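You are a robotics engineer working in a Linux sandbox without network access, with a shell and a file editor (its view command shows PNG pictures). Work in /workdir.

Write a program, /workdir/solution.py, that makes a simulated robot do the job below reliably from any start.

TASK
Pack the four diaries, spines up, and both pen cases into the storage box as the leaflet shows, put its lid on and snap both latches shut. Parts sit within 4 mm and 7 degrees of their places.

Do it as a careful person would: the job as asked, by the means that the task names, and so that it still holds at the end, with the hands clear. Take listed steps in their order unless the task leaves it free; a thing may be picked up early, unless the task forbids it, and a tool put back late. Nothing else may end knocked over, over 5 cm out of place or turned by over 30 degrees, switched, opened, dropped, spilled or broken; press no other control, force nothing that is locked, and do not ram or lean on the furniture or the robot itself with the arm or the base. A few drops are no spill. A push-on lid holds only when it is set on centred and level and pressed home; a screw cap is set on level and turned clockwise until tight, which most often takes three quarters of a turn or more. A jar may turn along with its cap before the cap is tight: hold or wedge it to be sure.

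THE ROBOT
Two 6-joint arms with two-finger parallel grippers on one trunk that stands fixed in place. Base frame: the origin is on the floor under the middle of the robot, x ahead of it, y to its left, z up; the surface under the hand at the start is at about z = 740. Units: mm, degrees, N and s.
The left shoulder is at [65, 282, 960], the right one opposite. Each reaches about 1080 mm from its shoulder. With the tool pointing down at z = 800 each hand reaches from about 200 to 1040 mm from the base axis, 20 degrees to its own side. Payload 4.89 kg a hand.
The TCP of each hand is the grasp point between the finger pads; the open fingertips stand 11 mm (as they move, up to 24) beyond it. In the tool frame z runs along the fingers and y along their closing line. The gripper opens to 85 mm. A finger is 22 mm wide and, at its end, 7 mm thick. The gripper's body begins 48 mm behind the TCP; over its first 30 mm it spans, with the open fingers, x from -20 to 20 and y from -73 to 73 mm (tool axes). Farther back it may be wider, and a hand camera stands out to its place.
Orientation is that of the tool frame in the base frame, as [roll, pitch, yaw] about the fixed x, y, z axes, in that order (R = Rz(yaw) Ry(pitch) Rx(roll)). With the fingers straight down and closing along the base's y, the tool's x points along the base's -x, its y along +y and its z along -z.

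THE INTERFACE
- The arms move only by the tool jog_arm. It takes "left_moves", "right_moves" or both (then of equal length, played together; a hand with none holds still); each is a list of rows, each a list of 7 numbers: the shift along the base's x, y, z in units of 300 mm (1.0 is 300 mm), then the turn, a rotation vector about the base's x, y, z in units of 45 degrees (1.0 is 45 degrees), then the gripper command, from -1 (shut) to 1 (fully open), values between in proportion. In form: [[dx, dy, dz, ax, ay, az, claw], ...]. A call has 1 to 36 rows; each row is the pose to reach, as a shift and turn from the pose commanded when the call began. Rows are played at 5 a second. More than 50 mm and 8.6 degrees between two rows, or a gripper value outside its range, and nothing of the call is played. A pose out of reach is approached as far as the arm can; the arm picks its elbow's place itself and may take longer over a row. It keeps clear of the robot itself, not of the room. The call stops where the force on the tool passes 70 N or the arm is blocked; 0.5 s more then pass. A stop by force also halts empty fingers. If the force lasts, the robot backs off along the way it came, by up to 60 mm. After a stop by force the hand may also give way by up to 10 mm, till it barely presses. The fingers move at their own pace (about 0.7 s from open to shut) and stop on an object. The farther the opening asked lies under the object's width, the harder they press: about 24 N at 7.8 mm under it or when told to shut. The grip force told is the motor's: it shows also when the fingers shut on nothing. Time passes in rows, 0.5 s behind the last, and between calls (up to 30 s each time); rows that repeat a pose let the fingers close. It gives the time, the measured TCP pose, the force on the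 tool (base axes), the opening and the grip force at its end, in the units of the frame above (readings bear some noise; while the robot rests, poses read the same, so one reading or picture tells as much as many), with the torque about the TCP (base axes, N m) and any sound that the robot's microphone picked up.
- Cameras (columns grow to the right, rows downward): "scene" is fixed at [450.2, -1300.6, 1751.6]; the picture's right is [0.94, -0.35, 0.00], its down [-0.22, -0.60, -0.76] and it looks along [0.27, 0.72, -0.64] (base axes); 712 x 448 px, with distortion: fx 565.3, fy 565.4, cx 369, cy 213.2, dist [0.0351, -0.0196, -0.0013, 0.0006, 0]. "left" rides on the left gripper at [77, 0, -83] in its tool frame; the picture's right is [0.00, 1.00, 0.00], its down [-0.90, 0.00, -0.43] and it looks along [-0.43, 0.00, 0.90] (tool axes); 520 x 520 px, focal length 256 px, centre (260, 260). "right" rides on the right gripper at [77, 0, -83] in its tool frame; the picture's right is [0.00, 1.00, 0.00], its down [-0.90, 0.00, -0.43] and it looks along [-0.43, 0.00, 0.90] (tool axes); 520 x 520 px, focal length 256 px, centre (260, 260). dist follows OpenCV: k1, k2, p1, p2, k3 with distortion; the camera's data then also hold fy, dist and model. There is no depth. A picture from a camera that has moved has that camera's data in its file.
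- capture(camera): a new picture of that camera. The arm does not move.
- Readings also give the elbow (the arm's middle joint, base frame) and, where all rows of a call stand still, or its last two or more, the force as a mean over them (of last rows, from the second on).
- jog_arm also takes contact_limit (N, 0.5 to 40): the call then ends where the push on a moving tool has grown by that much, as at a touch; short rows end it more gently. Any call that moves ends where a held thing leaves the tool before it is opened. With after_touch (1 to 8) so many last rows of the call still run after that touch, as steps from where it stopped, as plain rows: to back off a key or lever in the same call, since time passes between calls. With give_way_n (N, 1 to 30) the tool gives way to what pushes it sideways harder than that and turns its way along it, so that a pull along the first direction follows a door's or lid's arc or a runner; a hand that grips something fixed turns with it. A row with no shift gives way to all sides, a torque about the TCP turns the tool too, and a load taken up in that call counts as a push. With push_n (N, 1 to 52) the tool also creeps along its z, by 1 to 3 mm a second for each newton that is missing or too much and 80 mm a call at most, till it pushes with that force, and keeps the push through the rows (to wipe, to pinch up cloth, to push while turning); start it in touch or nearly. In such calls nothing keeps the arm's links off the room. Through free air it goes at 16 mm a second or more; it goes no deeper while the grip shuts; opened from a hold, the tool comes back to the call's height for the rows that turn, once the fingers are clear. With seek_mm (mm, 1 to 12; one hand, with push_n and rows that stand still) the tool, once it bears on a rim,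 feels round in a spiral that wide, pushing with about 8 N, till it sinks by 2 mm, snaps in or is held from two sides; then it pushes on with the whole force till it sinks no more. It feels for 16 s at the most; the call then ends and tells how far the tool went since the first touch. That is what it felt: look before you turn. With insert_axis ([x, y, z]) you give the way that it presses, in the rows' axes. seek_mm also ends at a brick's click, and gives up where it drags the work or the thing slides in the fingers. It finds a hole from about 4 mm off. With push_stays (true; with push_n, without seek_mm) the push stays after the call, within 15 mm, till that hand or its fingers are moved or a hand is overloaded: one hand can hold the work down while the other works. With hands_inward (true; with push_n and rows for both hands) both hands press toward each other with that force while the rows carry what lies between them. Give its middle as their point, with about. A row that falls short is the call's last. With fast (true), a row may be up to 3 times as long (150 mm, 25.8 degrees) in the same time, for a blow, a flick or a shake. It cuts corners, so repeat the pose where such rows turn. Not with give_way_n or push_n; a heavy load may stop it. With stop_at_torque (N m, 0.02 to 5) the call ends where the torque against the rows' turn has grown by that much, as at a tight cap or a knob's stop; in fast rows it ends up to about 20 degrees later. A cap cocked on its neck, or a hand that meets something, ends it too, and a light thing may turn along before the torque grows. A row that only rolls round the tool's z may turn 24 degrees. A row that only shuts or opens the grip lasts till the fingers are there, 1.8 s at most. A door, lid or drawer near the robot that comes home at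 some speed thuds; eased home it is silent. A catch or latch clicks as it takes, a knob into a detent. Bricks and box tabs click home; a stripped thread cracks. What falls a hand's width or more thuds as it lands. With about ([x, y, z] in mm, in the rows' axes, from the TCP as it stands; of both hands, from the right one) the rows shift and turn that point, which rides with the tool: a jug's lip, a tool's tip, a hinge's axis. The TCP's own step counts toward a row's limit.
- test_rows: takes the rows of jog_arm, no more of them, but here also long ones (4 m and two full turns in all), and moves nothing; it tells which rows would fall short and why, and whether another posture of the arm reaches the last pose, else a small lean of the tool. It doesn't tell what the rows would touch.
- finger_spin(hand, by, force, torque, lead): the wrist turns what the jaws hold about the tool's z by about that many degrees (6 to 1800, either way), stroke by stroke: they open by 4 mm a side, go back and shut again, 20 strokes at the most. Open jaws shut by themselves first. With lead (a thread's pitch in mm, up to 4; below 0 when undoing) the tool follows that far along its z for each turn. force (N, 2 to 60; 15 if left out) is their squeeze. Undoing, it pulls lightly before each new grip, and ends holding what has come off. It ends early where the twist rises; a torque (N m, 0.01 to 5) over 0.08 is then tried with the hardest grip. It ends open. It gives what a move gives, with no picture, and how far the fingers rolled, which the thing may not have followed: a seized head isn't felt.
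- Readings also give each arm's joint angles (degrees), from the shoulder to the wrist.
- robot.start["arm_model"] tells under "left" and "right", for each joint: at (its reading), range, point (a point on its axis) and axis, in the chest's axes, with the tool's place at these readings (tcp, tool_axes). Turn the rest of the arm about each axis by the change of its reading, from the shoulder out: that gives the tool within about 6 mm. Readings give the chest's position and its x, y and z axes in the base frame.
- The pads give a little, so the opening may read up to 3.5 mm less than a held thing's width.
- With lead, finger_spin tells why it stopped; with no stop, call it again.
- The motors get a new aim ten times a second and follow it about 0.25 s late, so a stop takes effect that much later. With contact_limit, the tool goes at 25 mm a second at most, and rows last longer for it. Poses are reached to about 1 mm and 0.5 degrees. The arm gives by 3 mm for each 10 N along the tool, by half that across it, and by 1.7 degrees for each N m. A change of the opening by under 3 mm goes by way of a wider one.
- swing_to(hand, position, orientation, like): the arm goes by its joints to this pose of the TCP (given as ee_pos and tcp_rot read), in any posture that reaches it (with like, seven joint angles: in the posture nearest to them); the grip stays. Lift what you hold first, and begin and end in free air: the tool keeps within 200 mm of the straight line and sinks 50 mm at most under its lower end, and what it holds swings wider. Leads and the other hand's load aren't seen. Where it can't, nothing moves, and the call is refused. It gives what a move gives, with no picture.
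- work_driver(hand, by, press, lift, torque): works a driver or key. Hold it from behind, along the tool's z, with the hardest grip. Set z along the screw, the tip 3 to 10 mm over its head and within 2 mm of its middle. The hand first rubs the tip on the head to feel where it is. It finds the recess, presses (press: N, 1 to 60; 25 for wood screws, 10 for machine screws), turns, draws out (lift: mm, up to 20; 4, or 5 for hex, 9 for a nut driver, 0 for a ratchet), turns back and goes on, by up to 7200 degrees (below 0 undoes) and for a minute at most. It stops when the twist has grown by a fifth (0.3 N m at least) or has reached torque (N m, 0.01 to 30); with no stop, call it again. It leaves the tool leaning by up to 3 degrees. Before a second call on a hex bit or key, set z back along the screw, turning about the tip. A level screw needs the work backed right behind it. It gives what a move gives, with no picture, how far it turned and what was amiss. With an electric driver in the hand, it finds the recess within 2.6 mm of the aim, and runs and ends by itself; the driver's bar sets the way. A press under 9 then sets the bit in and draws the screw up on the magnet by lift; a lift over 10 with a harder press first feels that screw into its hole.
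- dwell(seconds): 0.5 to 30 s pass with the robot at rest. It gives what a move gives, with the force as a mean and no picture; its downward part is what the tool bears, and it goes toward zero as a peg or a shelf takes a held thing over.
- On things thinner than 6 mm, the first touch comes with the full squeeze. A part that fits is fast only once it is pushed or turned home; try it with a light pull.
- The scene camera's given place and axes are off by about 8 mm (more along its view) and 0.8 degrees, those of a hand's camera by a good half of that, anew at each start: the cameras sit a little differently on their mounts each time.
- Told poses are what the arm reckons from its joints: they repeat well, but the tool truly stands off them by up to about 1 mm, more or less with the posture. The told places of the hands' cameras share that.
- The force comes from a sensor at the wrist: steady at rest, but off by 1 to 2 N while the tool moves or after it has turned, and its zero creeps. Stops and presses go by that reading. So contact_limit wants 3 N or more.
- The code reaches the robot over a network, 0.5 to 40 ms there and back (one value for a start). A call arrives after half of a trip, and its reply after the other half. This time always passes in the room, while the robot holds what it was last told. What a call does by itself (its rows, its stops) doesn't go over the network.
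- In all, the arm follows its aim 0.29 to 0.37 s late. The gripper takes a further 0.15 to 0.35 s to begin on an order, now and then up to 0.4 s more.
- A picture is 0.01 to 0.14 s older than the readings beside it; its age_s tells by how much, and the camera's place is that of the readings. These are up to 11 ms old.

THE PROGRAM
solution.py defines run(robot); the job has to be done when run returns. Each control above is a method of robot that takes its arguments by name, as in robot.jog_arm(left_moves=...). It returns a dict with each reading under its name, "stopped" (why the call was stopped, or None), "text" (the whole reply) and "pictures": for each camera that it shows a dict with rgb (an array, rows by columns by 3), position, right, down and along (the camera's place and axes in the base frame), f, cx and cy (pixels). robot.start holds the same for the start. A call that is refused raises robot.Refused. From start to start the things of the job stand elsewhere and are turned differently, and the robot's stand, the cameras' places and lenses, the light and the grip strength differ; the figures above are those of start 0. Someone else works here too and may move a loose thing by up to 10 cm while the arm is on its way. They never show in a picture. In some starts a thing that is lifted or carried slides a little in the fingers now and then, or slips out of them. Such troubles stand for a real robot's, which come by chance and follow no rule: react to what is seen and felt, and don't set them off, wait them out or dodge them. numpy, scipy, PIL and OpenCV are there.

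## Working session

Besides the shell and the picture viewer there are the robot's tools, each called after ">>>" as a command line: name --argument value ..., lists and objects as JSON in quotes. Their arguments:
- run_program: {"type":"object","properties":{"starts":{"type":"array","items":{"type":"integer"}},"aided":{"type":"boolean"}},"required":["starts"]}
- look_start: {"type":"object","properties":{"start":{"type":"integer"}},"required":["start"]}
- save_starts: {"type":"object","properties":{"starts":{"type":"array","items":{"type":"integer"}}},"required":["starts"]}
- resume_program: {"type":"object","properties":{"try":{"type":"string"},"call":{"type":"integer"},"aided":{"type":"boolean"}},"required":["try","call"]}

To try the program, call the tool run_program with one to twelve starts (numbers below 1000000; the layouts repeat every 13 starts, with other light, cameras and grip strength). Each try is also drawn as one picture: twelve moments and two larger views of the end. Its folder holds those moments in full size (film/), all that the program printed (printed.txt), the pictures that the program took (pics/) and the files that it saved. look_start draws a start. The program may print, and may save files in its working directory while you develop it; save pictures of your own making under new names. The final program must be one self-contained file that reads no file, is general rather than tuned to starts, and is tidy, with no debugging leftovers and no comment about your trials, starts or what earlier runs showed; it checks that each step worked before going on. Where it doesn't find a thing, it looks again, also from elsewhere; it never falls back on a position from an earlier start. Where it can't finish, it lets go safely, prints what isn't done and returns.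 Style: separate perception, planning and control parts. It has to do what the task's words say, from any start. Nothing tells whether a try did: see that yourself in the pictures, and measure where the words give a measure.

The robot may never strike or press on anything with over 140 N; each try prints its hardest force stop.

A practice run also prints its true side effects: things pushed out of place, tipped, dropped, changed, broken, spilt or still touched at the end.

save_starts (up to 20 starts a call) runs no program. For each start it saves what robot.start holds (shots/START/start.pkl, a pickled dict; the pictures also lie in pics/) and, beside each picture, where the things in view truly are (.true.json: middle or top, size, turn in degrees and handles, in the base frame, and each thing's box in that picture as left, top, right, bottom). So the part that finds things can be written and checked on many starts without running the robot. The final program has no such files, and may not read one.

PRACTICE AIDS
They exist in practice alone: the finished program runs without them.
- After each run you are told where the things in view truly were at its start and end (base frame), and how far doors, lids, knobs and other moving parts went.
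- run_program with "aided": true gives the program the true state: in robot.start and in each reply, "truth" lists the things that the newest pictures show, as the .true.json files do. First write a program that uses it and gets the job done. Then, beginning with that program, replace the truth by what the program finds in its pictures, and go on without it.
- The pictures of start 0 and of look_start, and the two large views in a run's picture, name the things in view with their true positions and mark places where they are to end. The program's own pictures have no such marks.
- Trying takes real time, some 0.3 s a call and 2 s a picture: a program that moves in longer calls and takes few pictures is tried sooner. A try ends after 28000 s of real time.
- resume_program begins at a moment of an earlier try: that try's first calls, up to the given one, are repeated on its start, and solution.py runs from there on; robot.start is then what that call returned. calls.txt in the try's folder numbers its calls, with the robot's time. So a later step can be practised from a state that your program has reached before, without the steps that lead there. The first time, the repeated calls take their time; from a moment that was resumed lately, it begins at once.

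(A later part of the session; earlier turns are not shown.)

View /tmp/m0.png

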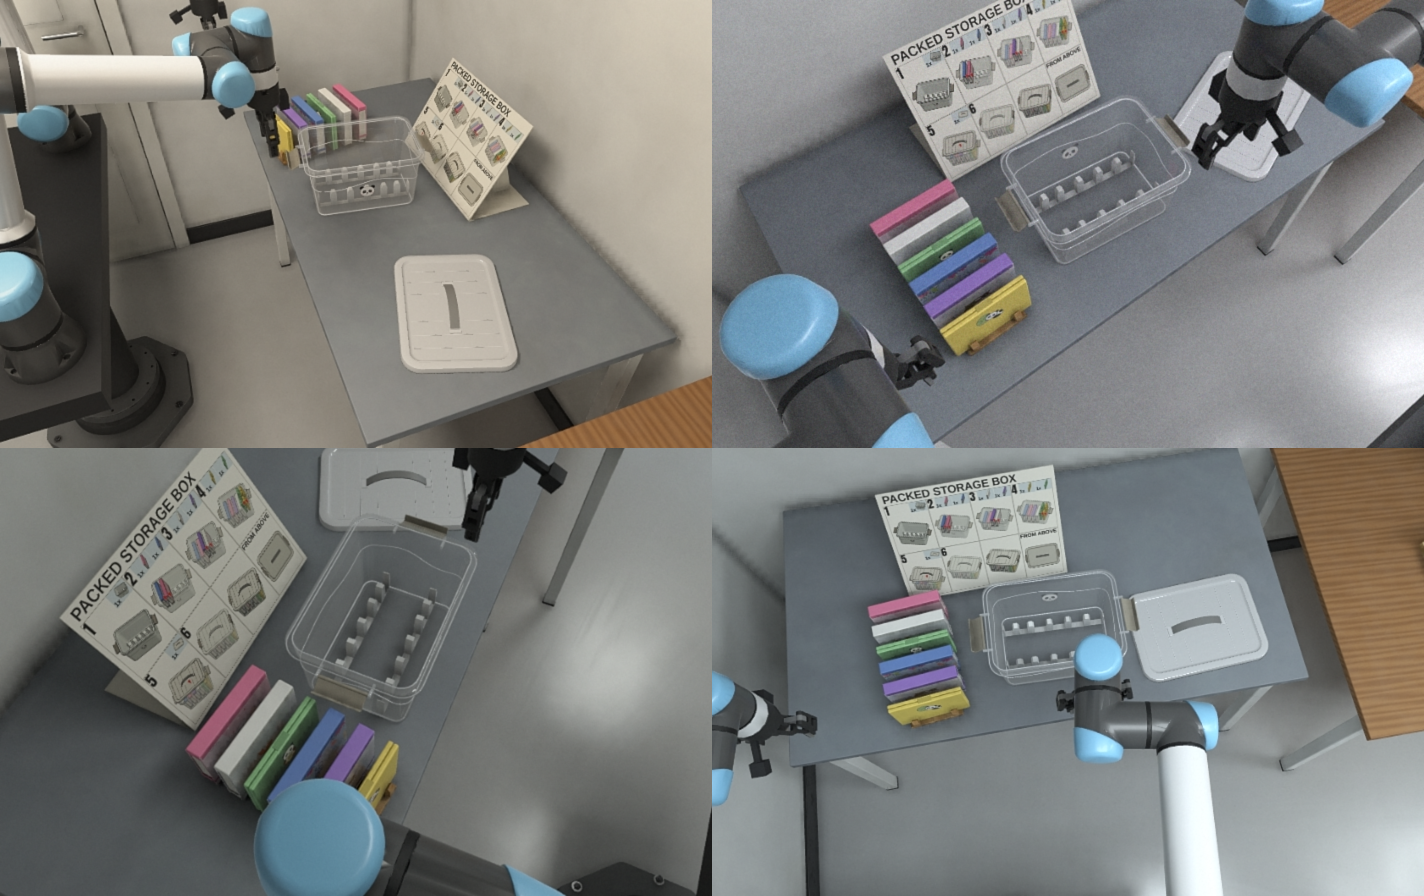

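View /tmp/m1.png

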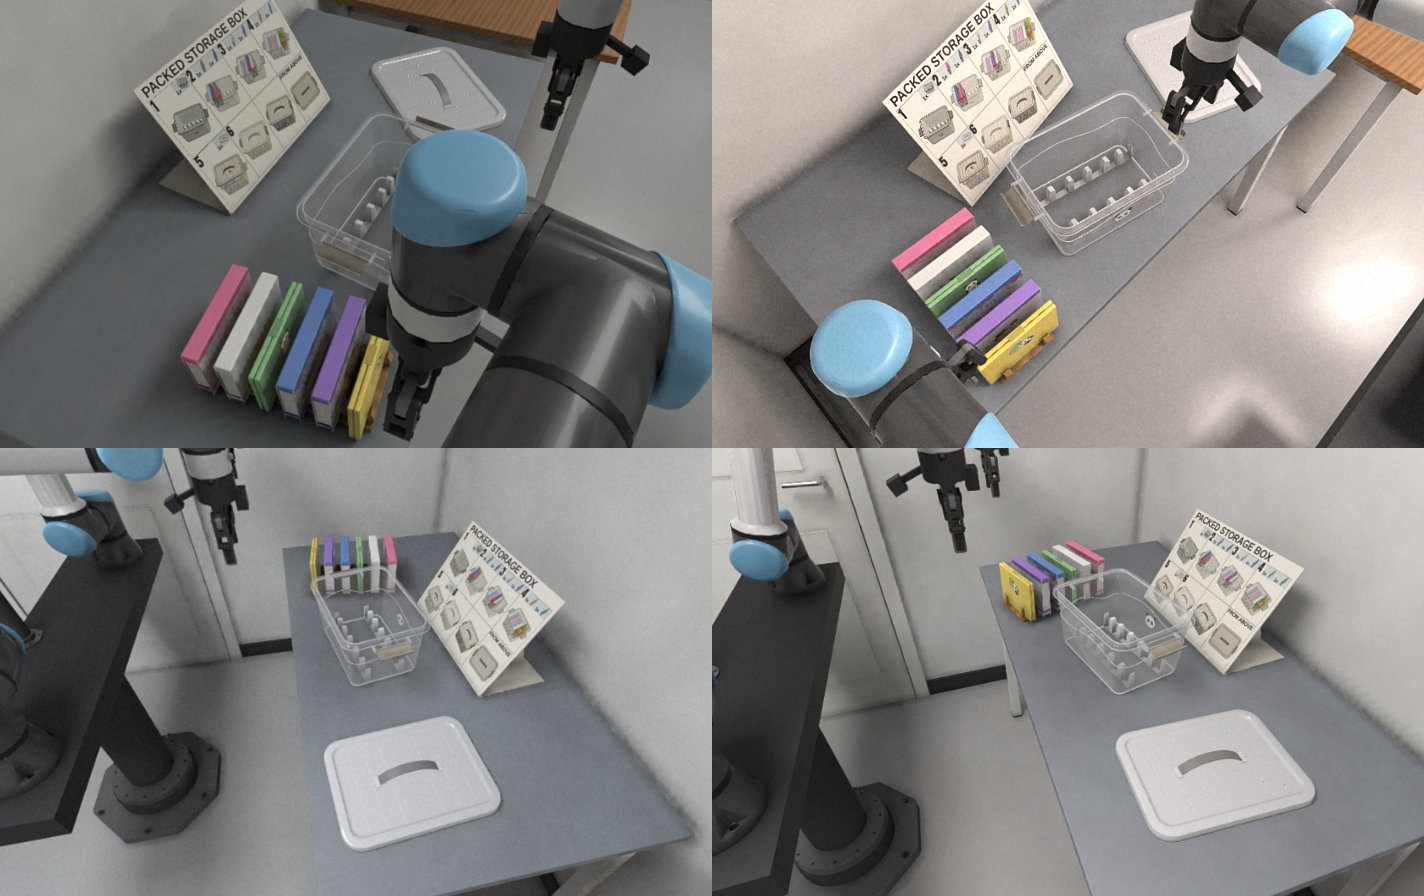

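View /tmp/m2.png

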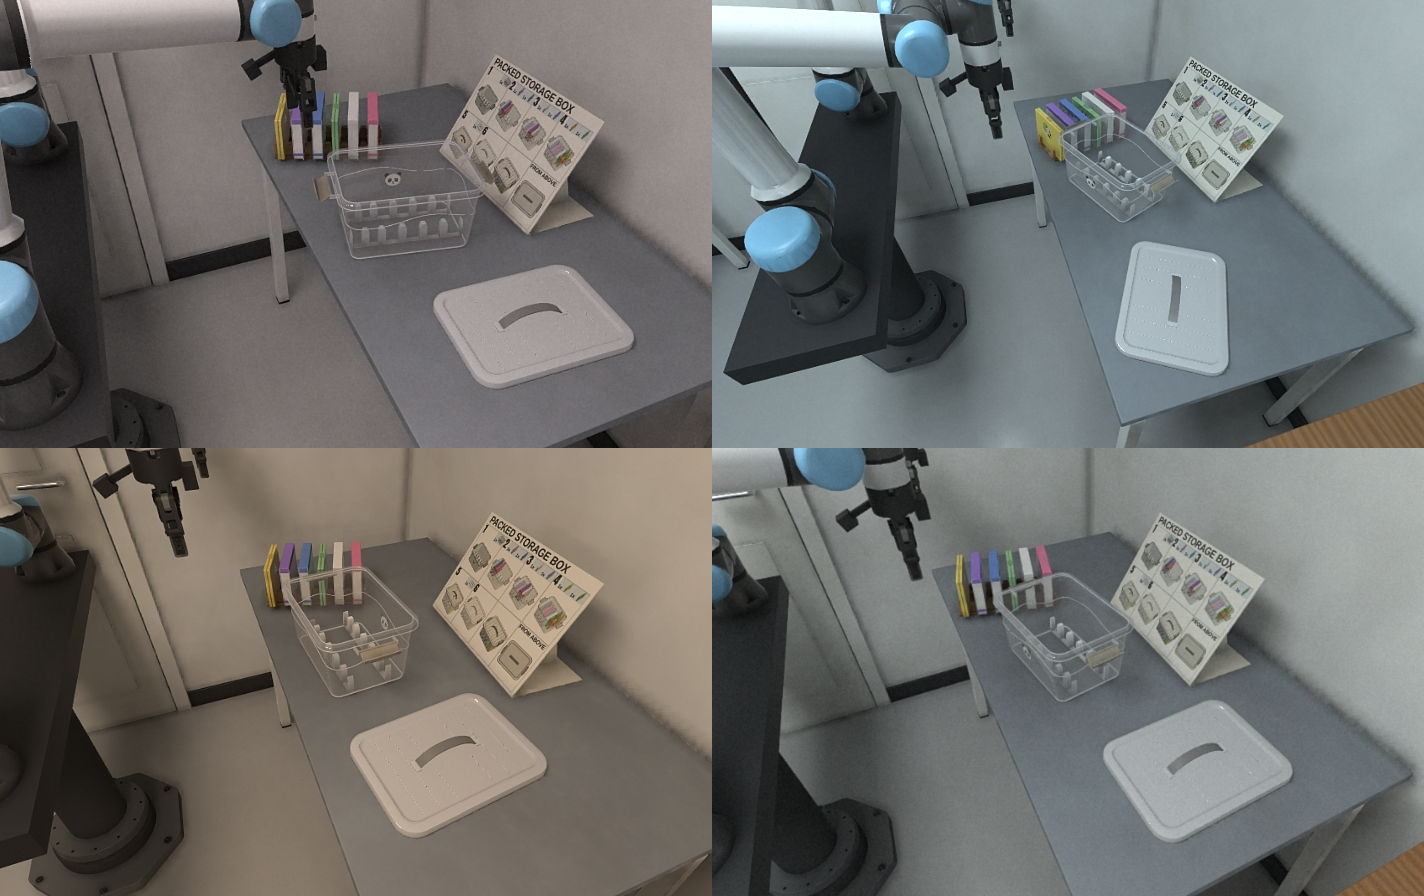

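>>> look_start --start 2

```text
t: 0.0
left_ee_pos: [614.4, 303.2, 1101.7]
left_tcp_rot: [180.0, 0.0, 180.0]
left_ft_force: [0.0, 0.0, 0.0]
left_ft_torque: [0.0, 0.0, 0.0]
left_width: 85.2
left_grip_force: 0.1
left_joint angles: [-1.8, 8.1, 0.0, 87.3, 95.4, 90.0, -1.8]
left_elbow: [120.2, 415.0, 1381.0]
right_ee_pos: [661.7, -293.8, 1047.9]
right_tcp_rot: [-180.0, 0.0, -180.0]
right_ft_force: [0.0, 0.0, 0.0]
right_ft_torque: [0.0, 0.0, 0.0]
right_width: 85.2
right_grip_force: 0.1
right_joint angles: [-0.7, 15.8, 0.0, 85.8, 101.6, 90.0, -0.7]
right_elbow: [176.0, -414.0, 1369.3]
chest position: [-0.1, -0.0, 960.0]
chest axes: [[1.0, 0.0, 0.0], [0.0, 1.0, 0.0], [0.0, 0.0, 1.0]]
pictures: runs/002_start2/pics/000_scene.png, runs/002_start2/pics/000_right.png, runs/002_start2/pics/000_left.png
```

View /workdir/runs/002_start2/pics/000_scene.png

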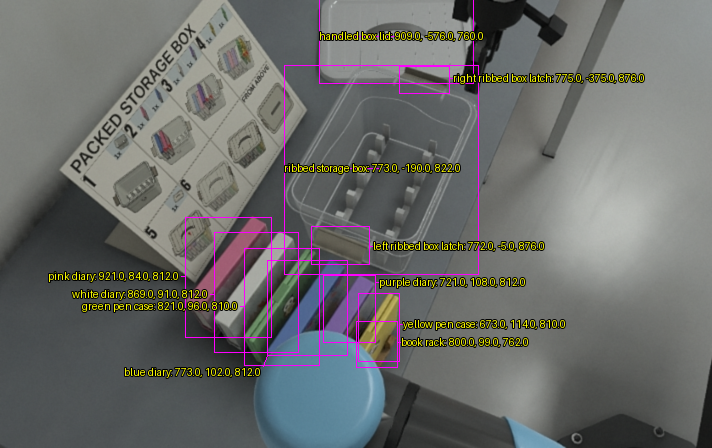

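```bash
mkdir -p /workdir/dev; cd /workdir/dev; cat > lib.py <<'E'
import numpy as np, cv2, json, pickle
from PIL import Image
from scipy.spatial.transform import Rotation as Rot
class Cam:
    def __init__(s,d,rgb=None):
        s.p=np.array(d['position'],float); s.R=np.array([d['right'],d['down'],d['along']],float)
        s.fx=d['f']; s.fy=d.get('fy',d['f']); s.cx=d['cx']; s.cy=d['cy']; s.dist=np.array(d.get('dist',[0]*5),float)
        s.rgb=d.get('rgb',rgb)
        s.K=np.array([[s.fx,0,s.cx],[0,s.fy,s.cy],[0,0,1]])
    def proj(s,P):
        P=np.atleast_2d(np.array(P,float)); q=(P-s.p)@s.R.T
        return cv2.projectPoints(q,np.zeros(3),np.zeros(3),s.K,s.dist)[0].reshape(-1,2)
    def ray(s,uv):
        uv=np.atleast_2d(np.array(uv,float)); n=cv2.undistortPoints(uv.reshape(-1,1,2),s.K,s.dist).reshape(-1,2)
        d=np.c_[n,np.ones(len(n))]@s.R; return d/np.linalg.norm(d,axis=1,keepdims=True)
    def onz(s,uv,z):
        d=s.ray(uv); return s.p+d*((z-s.p[2])/d[:,2])[:,None]
def load(path):
    path=path.replace('.png','')
    return Cam(json.load(open(path+'.json')),np.array(Image.open(path+'.png').convert('RGB')))
def tri(obs):
    A=np.zeros((3,3));b=np.zeros(3)
    for c,uv in obs:
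        d=c.ray(uv)[0]; M=np.eye(3)-np.outer(d,d); A+=M; b+=M@c.p
    return np.linalg.solve(A,b)
def truth(s):
    th={}
    for c in ['scene','left','right']:
        for t in json.load(open(f'/workdir/shots/{s}/pics/000_{c}.true.json'))['things']: th[t['name']]=t
    return th
def start(s): return pickle.load(open(f'/workdir/shots/{s}/start.pkl','rb'))
def montage(ims,cols,path,scale=1):
    ims=[np.array(Image.open(i).convert('RGB')) if isinstance(i,str) else i for i in ims]
    ims=[np.dstack([i]*3) if i.ndim==2 else i for i in ims]
    if scale!=1: ims=[cv2.resize(i,None,fx=scale,fy=scale,interpolation=cv2.INTER_CUBIC if scale>1 else cv2.INTER_AREA) for i in ims]
    h=max(i.shape[0] for i in ims); w=max(i.shape[1] for i in ims); rows=-(-len(ims)//cols)
    W=np.zeros((rows*h,cols*w,3),np.uint8)
    for k,i in enumerate(ims): W[(k//cols)*h:(k//cols)*h+i.shape[0],(k%cols)*w:(k%cols)*w+i.shape[1]]=i
    Image.fromarray(W).save(path)
E
python3 - <<'E'
from lib import *
np.set_printoptions(precision=0,suppress=True)
c=load('/workdir/shots/0/pics/000_scene'); print(c.onz([[470,219],[528,205],[407,150]],740), c.onz([[368,443],[680,339],[432,78]],740))
c=load('/workdir/shots/4/pics/000_scene'); print(c.onz([[231,212],[330,97],[160,184]],740))
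c=load('/workdir/shots/10/pics/000_scene'); print(c.onz([[515,248],[433,158],[580,228]],740), c.onz([[241,121],[428,91]],740))
c=load('/workdir/shots/3/pics/000_scene'); print(c.onz([[357,124],[78,316],[595,229],[71,62]],740))
E
```

```text
[[1117. -295.  740.]
 [1298. -298.  740.]
 [1089.   76.  740.]] [[ 633. -800.  740.]
 [1354. -810.  740.]
 [1374.  498.  740.]]
[[1116. -155.  740.]
 [1087. -574.  740.]
 [1299. -163.  740.]]
[[1105. -512.  740.]
 [1115.  -88.  740.]
 [1294. -509.  740.]] [[ 613.  367.  740.]
 [1329.  364.  740.]]
[[1001. -377.  740.]
 [ 610.  361.  740.]
 [ 611. -915.  740.]
 [1317.  363.  740.]]
```

```bash
cd /workdir/dev; cat > base.py <<'E'
import math, json, pickle
import numpy as np, cv2
from scipy.spatial.transform import Rotation as Rot
np.set_printoptions(precision=1, suppress=True, linewidth=200)

def rz(d): return Rot.from_euler('z', d, degrees=True).as_matrix()
def ry(d): return Rot.from_euler('y', d, degrees=True).as_matrix()
def rx(d): return Rot.from_euler('x', d, degrees=True).as_matrix()
DOWN = np.diag([-1., 1., -1.])

class Hand:
    def __init__(s, rig, side): s.rig=rig; s.side=side; s.claw=1.0
    @property
    def p(s): return np.array(s.rig.last[s.side+'_ee_pos'],float)
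    @property
    def R(s): return Rot.from_euler('xyz', s.rig.last[s.side+'_tcp_rot'], degrees=True).as_matrix()
    @property
    def F(s): return np.array(s.rig.last[s.side+'_ft_force'],float)
    @property
    def T(s): return np.array(s.rig.last[s.side+'_ft_torque'],float)
    @property
    def w(s): return s.rig.last[s.side+'_width']
    def show(s,tag=''):
        L=s.rig.last
        print(tag,s.side,'t',L['t'],'p',s.p,'rot',L[s.side+'_tcp_rot'],'F',s.F,'T',L[s.side+'_ft_torque'],'w',s.w,'g',L[s.side+'_grip_force'],'stop',L['stopped'],{k:v for k,v in L.items() if 'sound' in k})
    def rows(s, poses, step=35., turn=8., width=None):
        p0,R0=s.p,s.R; pa,Ra=p0,R0; rows=[]
        if width is not None: s.claw=float(np.clip(width/42.5-1,-1,1))
        for pb,Rb in poses:
            pb=np.array(pb,float); Rb=Ra if Rb is None else Rb
            rv=Rot.from_matrix(Rb@Ra.T).as_rotvec()
            n=max(1,math.ceil(np.linalg.norm(pb-pa)/step),math.ceil(np.degrees(np.linalg.norm(rv))/turn))
            for i in range(1,n+1):
                p=pa+(pb-pa)*i/n; R=Rot.from_rotvec(rv*i/n).as_matrix()@Ra
                rows.append([*((p-p0)/300),*(Rot.from_matrix(R@R0.T).as_rotvec(degrees=True)/45),s.claw])
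            pa,Ra=pb,Rb
        return [[float(x) for x in r] for r in rows]
    def go(s,p,R=None,step=35.,turn=8.,width=None,**kw):
        return s.path([(p,R)],step,turn,width,**kw)
    def path(s,poses,step=35.,turn=8.,width=None,**kw):
        rows=s.rows(poses,step,turn,width)
        assert len(rows)<=36,len(rows)
        return s.rig.call('jog_arm',**{s.side+'_moves':rows},**kw)
    def by(s,d,**kw): return s.go(s.p+np.array(d,float),**kw)
    def grip(s,width,n=1):
        s.claw=float(np.clip(width/42.5-1,-1,1))
        return s.rig.call('jog_arm',**{s.side+'_moves':[[0,0,0,0,0,0,s.claw]]*n})
    def snap(s): return s.rig.call('capture',camera=s.side)

class Rig:
    def __init__(s,robot):
        s.robot=robot; s.last=dict(robot.start); s.L=Hand(s,'left'); s.Rr=Hand(s,'right'); s.truth={}
        s.note(robot.start)
    def note(s,r):
        tr=r.get('truth')
        if tr:
            if isinstance(tr,dict): tr=tr.get('things',[])
            for t in tr: s.truth[t['name']]=t
    def call(s,name,**kw):
        r=getattr(s.robot,name)(**kw)
        for k in [k for k in s.last if 'sound' in k]: del s.last[k]
        s.last.update(r); s.note(r); return r
def cam_pose(campos,R): return np.array(campos,float)-R@np.array([77,0,-83.]),R
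E
cat > e1.py <<'E'
def run(robot):
    g=Rig(robot); r=g.Rr; l=g.L
    print(robot.start.get('truth'))
    a=r.go([600,-200,1100],ry(-40)@DOWN); print(a.keys(), a['text'], a['pictures'].keys())
    R=ry(-35)@DOWN
    for cp in ([860,-170,1060],[940,-60,1040],[940,-170,1040],[940,-280,1040]):
        r.go(*cam_pose(cp,R)); r.show(); a=r.snap()
    print(a.keys(),a['text'])
    r.go(*cam_pose([780,-330,1180],DOWN)); r.show(); r.snap()
    r.go(*cam_pose([780,-330,1060],DOWN)); r.show(); r.snap()
    r.go(*cam_pose([780,-330,1160],ry(20)@DOWN)); r.show(); r.snap()
    r.go(*cam_pose([780,-690,1100],DOWN)); r.show(); r.snap()
    l.go(*cam_pose([760,30,1150],DOWN)); l.show(); l.snap()
E
cat base.py e1.py > ../solution.py
```

```text
(no output)
```

>>> run_program --starts '[3]' --aided true

```text
start 3: the program ran to its end; ended at 20 s after 19 calls; force stops 0; side effects: none; picture: runs/003_start3/film.png
truly, at the start (base frame, mm): ribbed storage box middle [811.0, -331.0, 822.0], turned 88.0 degrees; blue diary middle [783.0, 1.0, 812.0], turned -174.0 degrees; pink diary middle [931.0, 16.0, 812.0], turned -174.0 degrees; purple diary middle [730.0, -4.0, 812.0], turned -174.0 degrees; white diary middle [878.0, 11.0, 812.0], turned -174.0 degrees; green pen case middle [831.0, 6.0, 810.0], turned -174.0 degrees; yellow pen case middle [682.0, -9.0, 810.0], turned -174.0 degrees; handled box lid middle [797.0, -698.0, 760.0], turned 93.0 degrees; left ribbed box latch middle [805.0, -516.0, 876.0], turned to 120.0 degrees (shut 0.0, open 120.0); right ribbed box latch middle [817.0, -146.0, 876.0], turned to 120.0 degrees (shut 0.0, open 120.0); book rack middle [809.0, 4.0, 762.0], turned 6.0 degrees
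truly, at the end (base frame, mm): ribbed storage box middle [811.0, -331.0, 822.0], turned 88.0 degrees; blue diary middle [783.0, 1.0, 812.0], turned -174.0 degrees; pink diary middle [931.0, 16.0, 812.0], turned -174.0 degrees; purple diary middle [730.0, -4.0, 812.0], turned -174.0 degrees; white diary middle [878.0, 11.0, 812.0], turned -174.0 degrees; green pen case middle [831.0, 6.0, 810.0], turned -174.0 degrees; yellow pen case middle [682.0, -9.0, 810.0], turned -174.0 degrees; handled box lid middle [797.0, -698.0, 760.0], turned 93.0 degrees; left ribbed box latch middle [805.0, -516.0, 876.0], turned to 120.0 degrees (shut 0.0, open 120.0); right ribbed box latch middle [817.0, -146.0, 876.0], turned to 120.0 degrees (shut 0.0, open 120.0); book rack middle [809.0, 4.0, 762.0], turned 6.0 degrees; packing leaflet middle [1101.0, -182.0, 873.0], turned -88.0 degrees
truly, parts that move: left ribbed box latch turns from 0 (shut) to 120 (open) degrees: 120 at the start, 120 to 120 on the way, 120 at the end; right ribbed box latch turns from 0 (shut) to 120 (open) degrees: 120 at the start, 120 to 120 on the way, 120 at the end
.0, 762.0], 'size': [297.0, 130.0, 44.0], 'yaw': 6.0, 'tilt': 0, 'foot_top_z': [740.0, 784.0]}]
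dict_keys(['stopped', 'text', 't', 'left_ee_pos', 'left_tcp_rot', 'left_ft_force', 'left_ft_torque', 'left_width', 'left_grip_force', 'left_joint angles', 'left_elbow', 'right_ee_pos', 'right_tcp_rot', 'right_ft_force', 'right_ft_torque', 'right_width', 'right_grip_force', 'right_joint angles', 'right_elbow', "right joints allow a turn about the tool's z of", 'chest position', 'chest axes', 'truth', 'pictures']) t: 1.9
left_ee_pos: [589.1, 211.8, 1081.4]
left_tcp_rot: [-180.0, 0.0, 180.0]
left_ft_force: [0.4, -0.5, -0.1]
left_ft_torque: [0.07, 0.08, 0.0]
left_width: 85.1
left_grip_force: 0.1
left_joint angles: [7.9, 8.8, 0.0, 89.5, 98.3, 90.0, 7.9]
left_elbow: [123.0, 403.8, 1380.0]
right_ee_pos: [599.7, -199.9, 1100.4]
right_tcp_rot: [179.9, 39.7, 179.9]
right_ft_force: [2.0, -2.3, 0.6]
right_ft_torque: [0.26, 0.26, 0.21]
right_width: 85.1
right_grip_force: 0.1
right_joint angles: [12.1, -1.6, 0.0, 115.9, 153.3, 97.7, 9.5]
right_elbow: [47.0, -415.9, 1384.9]
right joints allow a turn about the tool's z of: [160.0, -180.0]
chest position: [-0.0, -0.0, 959.9]
chest axes: [[1.0, 0.0, 0.0001], [0.0, 1.0, 0.0], [-0.0001, 0.0, 1.0]] dict_keys([])
 right t 4.8 p [ 970.1 -169.9 1035.1] rot [-179.8, 35.4, -179.6] F [ 0.9 -1.8 -0.1] T [0.22, 0.09, 0.13] w 85.1 g 0.1 stop None {}
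 right t 6.1 p [1022.7  -97.7 1022.5] rot [179.7, 35.2, 179.6] F [ 1.7 -2.4  0.4] T [0.27, 0.2, 0.16] w 85.1 g 0.1 stop None {}
 right t 7.6 p [1049.  -170.3 1015.2] rot [179.9, 35.1, -179.8] F [ 1.4 -1.7  0.2] T [0.2, 0.17, 0.12] w 85.1 g 0.1 stop None {}
 right t 9.4 p [1052.1 -279.8 1017.3] rot [-179.7, 35.1, -179.9] F [ 2.3 -1.7  0.2] T [0.2, 0.28, 0.12] w 85.1 g 0.0 stop None {}
dict_keys(['stopped', 'text', 'taken', 'truth', 'pictures']) taken
 right t 11.5 p [ 857.  -330.3 1097.3] rot [179.9, 0.2, -179.9] F [-0.4 -0.2 -0.5] T [0.04, -0.03, 0.0] w 85.1 g 0.1 stop None {}
 right t 13.0 p [ 857.4 -329.9  976.8] rot [-180.0, -0.1, -179.9] F [ 0.8 -0.4 -0.6] T [0.07, 0.11, 0.0] w 85.1 g 0.1 stop None {}
 right t 14.6 p [ 826.8 -329.4 1046.8] rot [-179.7, -17.6, 179.8] F [-1.   1.1 -0.5] T [-0.14, -0.1, 0.05] w 85.1 g 0.1 stop None {}
 right t 17.5 p [ 856.3 -690.3 1016.8] rot [179.8, -0.2, -180.0] F [-0.5 -0.9 -0.5] T [0.13, -0.06, -0.02] w 85.1 g 0.0 stop None {}
 left t 20.0 p [ 821.5   41.4 1066.9] rot [-179.9, 0.2, -180.0] F [-0.3  0.7 -0.6] T [-0.09, -0.02, 0.01] w 85.1 g 0.0 stop None {}
```

```bash
cd /workdir; ls runs/003_start3 runs/003_start3/pics; cat runs/003_start3/calls.txt | cut -c1-200; cd dev; python3 - <<'E'
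from lib import *
import glob
f=sorted(glob.glob('/workdir/runs/003_start3/pics/*.png')); print(f)
f=[x for x in f if '000_' not in x]
montage([np.array(Image.open(x).convert('RGB'))[::-1,::-1] for x in f[:4]],2,'/tmp/m.png',1.5)
montage(f[4:],3,'/tmp/m2.png')
E
```

```text
runs/003_start3:
calls.txt
film
film.png
pics
printed.txt
solution.py

runs/003_start3/pics:
000_left.json
000_left.png
000_right.json
000_right.png
000_scene.json
000_scene.png
003_right.json
003_right.png
006_right.json
006_right.png
008_right.json
008_right.png
010_right.json
010_right.png
013_right.json
013_right.png
015_right.json
015_right.png
017_right.json
017_right.png
020_right.json
020_right.png
022_left.json
022_left.png
1 1.9 s jog_arm
2 4.8 s jog_arm
3 4.8 s capture
4 6.1 s jog_arm
5 6.2 s capture
6 7.6 s jog_arm
7 7.6 s capture
8 9.4 s jog_arm
9 9.4 s capture
10 11.5 s jog_arm
11 11.5 s capture
12 13.0 s jog_arm
13 13.0 s capture
14 14.6 s jog_arm
15 14.6 s capture
16 17.5 s jog_arm
17 17.5 s capture
18 20.0 s jog_arm
19 20.1 s capture
['/workdir/runs/003_start3/pics/000_left.png', '/workdir/runs/003_start3/pics/000_right.png', '/workdir/runs/003_start3/pics/000_scene.png', '/workdir/runs/003_start3/pics/003_right.png', '/workdir/runs/003_start3/pics/006_right.png', '/workdir/runs/003_start3/pics/008_right.png', '/workdir/runs/003_start3/pics/010_right.png', '/workdir/runs/003_start3/pics/013_right.png', '/workdir/runs/003_start3/pics/015_right.png', '/workdir/runs/003_start3/pics/017_right.png', '/workdir/runs/003_start3/pics/020_right.png', '/workdir/runs/003_start3/pics/022_left.png']
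```

View /tmp/m.png

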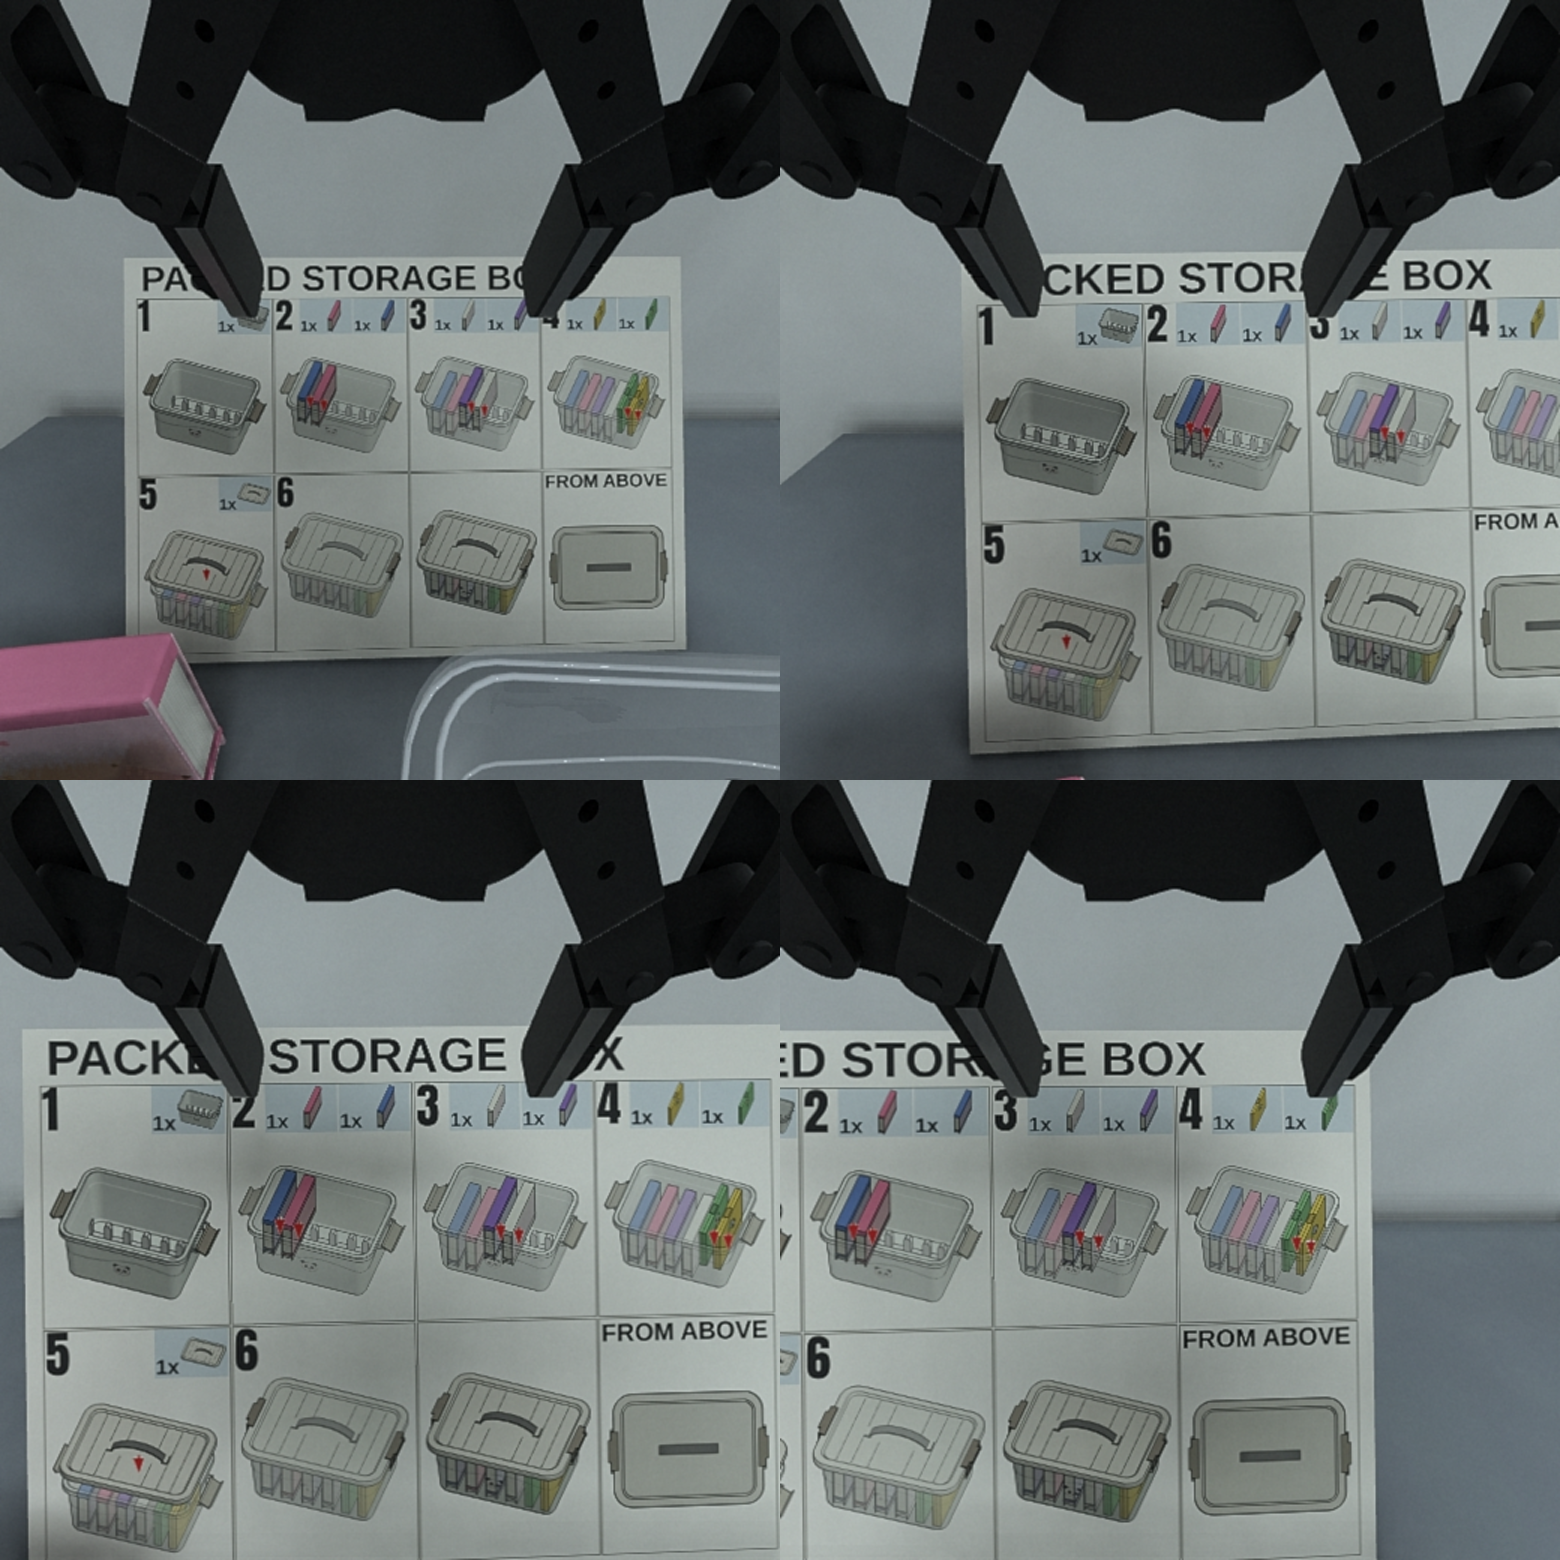

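View /tmp/m2.png

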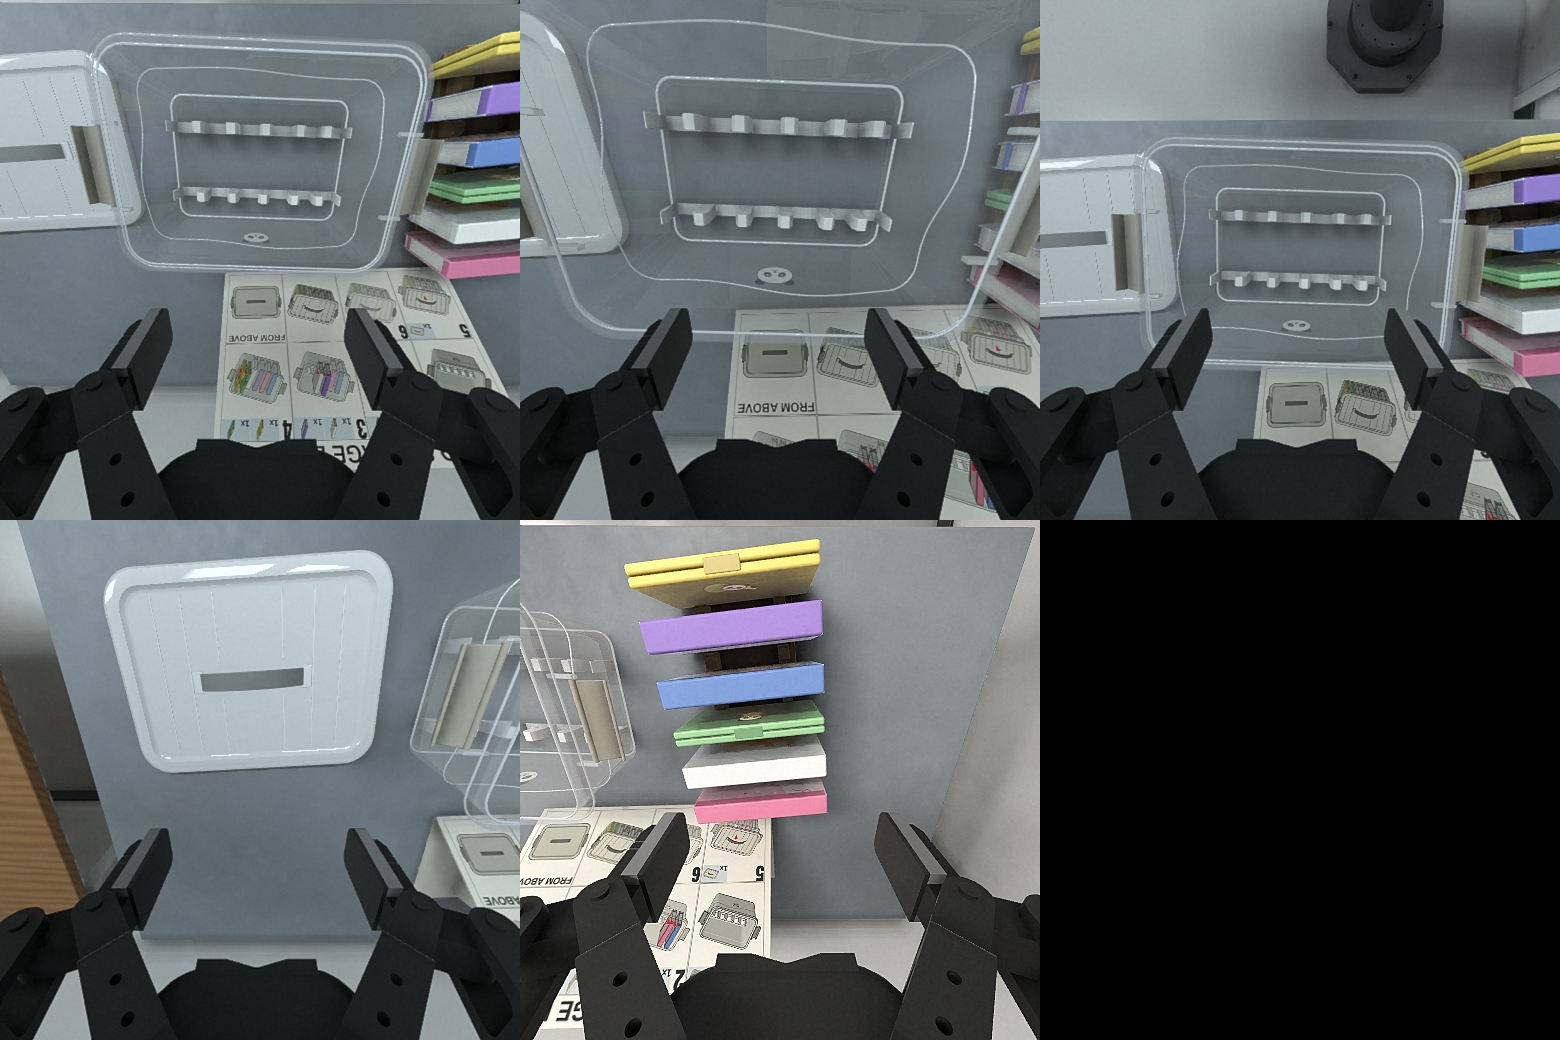

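View /workdir/runs/003_start3/film.png

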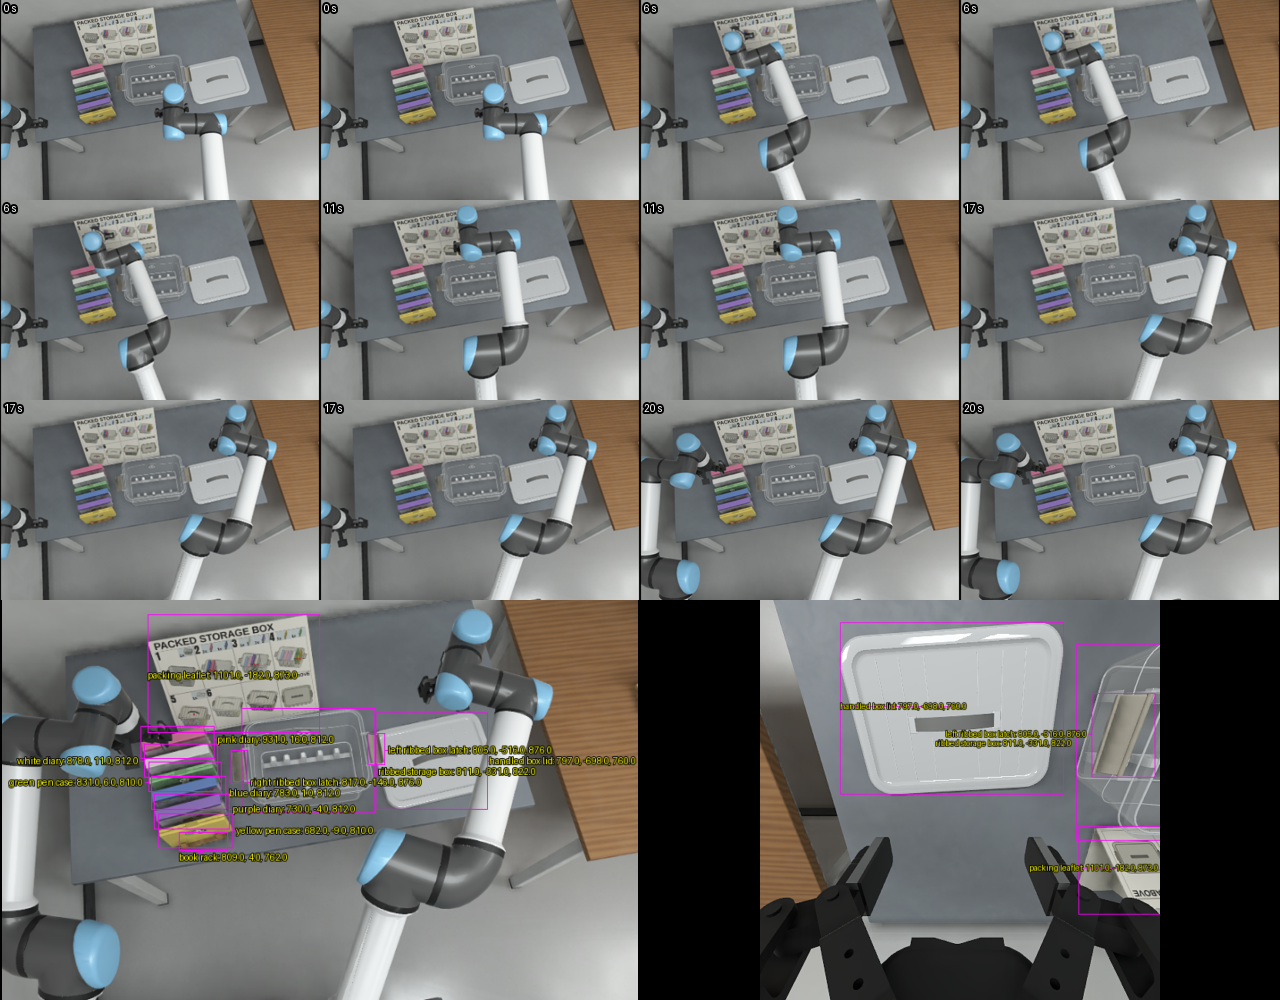

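```bash
cd /workdir; ls -la runs/003_start3/film; cd dev; python3 - <<'E'
from lib import *
a=np.array(Image.open('/workdir/runs/003_start3/pics/010_right.png').convert('RGB'))[::-1,::-1]
b=np.array(Image.open('/workdir/runs/003_start3/pics/015_right.png').convert('RGB'))
montage([a[195:360,120:400],b[60:260,120:400]],1,'/tmp/m.png',4)
E
```

```text
total 2876
drwxr-xr-x 2 agent agent   4096 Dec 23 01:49 .
drwxr-xr-x 4 agent agent   4096 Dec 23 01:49 ..
-rw-r--r-- 1 agent agent 246819 Jan  1  1970 00_0s.png
-rw-r--r-- 1 agent agent 246819 Jan  1  1970 01_0s.png
-rw-r--r-- 1 agent agent 236641 Jan  1  1970 02_6s.png
-rw-r--r-- 1 agent agent 236641 Jan  1  1970 03_6s.png
-rw-r--r-- 1 agent agent 236641 Jan  1  1970 04_6s.png
-rw-r--r-- 1 agent agent 233494 Jan  1  1970 05_11s.png
-rw-r--r-- 1 agent agent 233494 Jan  1  1970 06_11s.png
-rw-r--r-- 1 agent agent 240478 Jan  1  1970 07_17s.png
-rw-r--r-- 1 agent agent 240478 Jan  1  1970 08_17s.png
-rw-r--r-- 1 agent agent 240478 Jan  1  1970 09_17s.png
-rw-r--r-- 1 agent agent 261235 Jan  1  1970 10_20s.png
-rw-r--r-- 1 agent agent 261235 Jan  1  1970 11_20s.png
```

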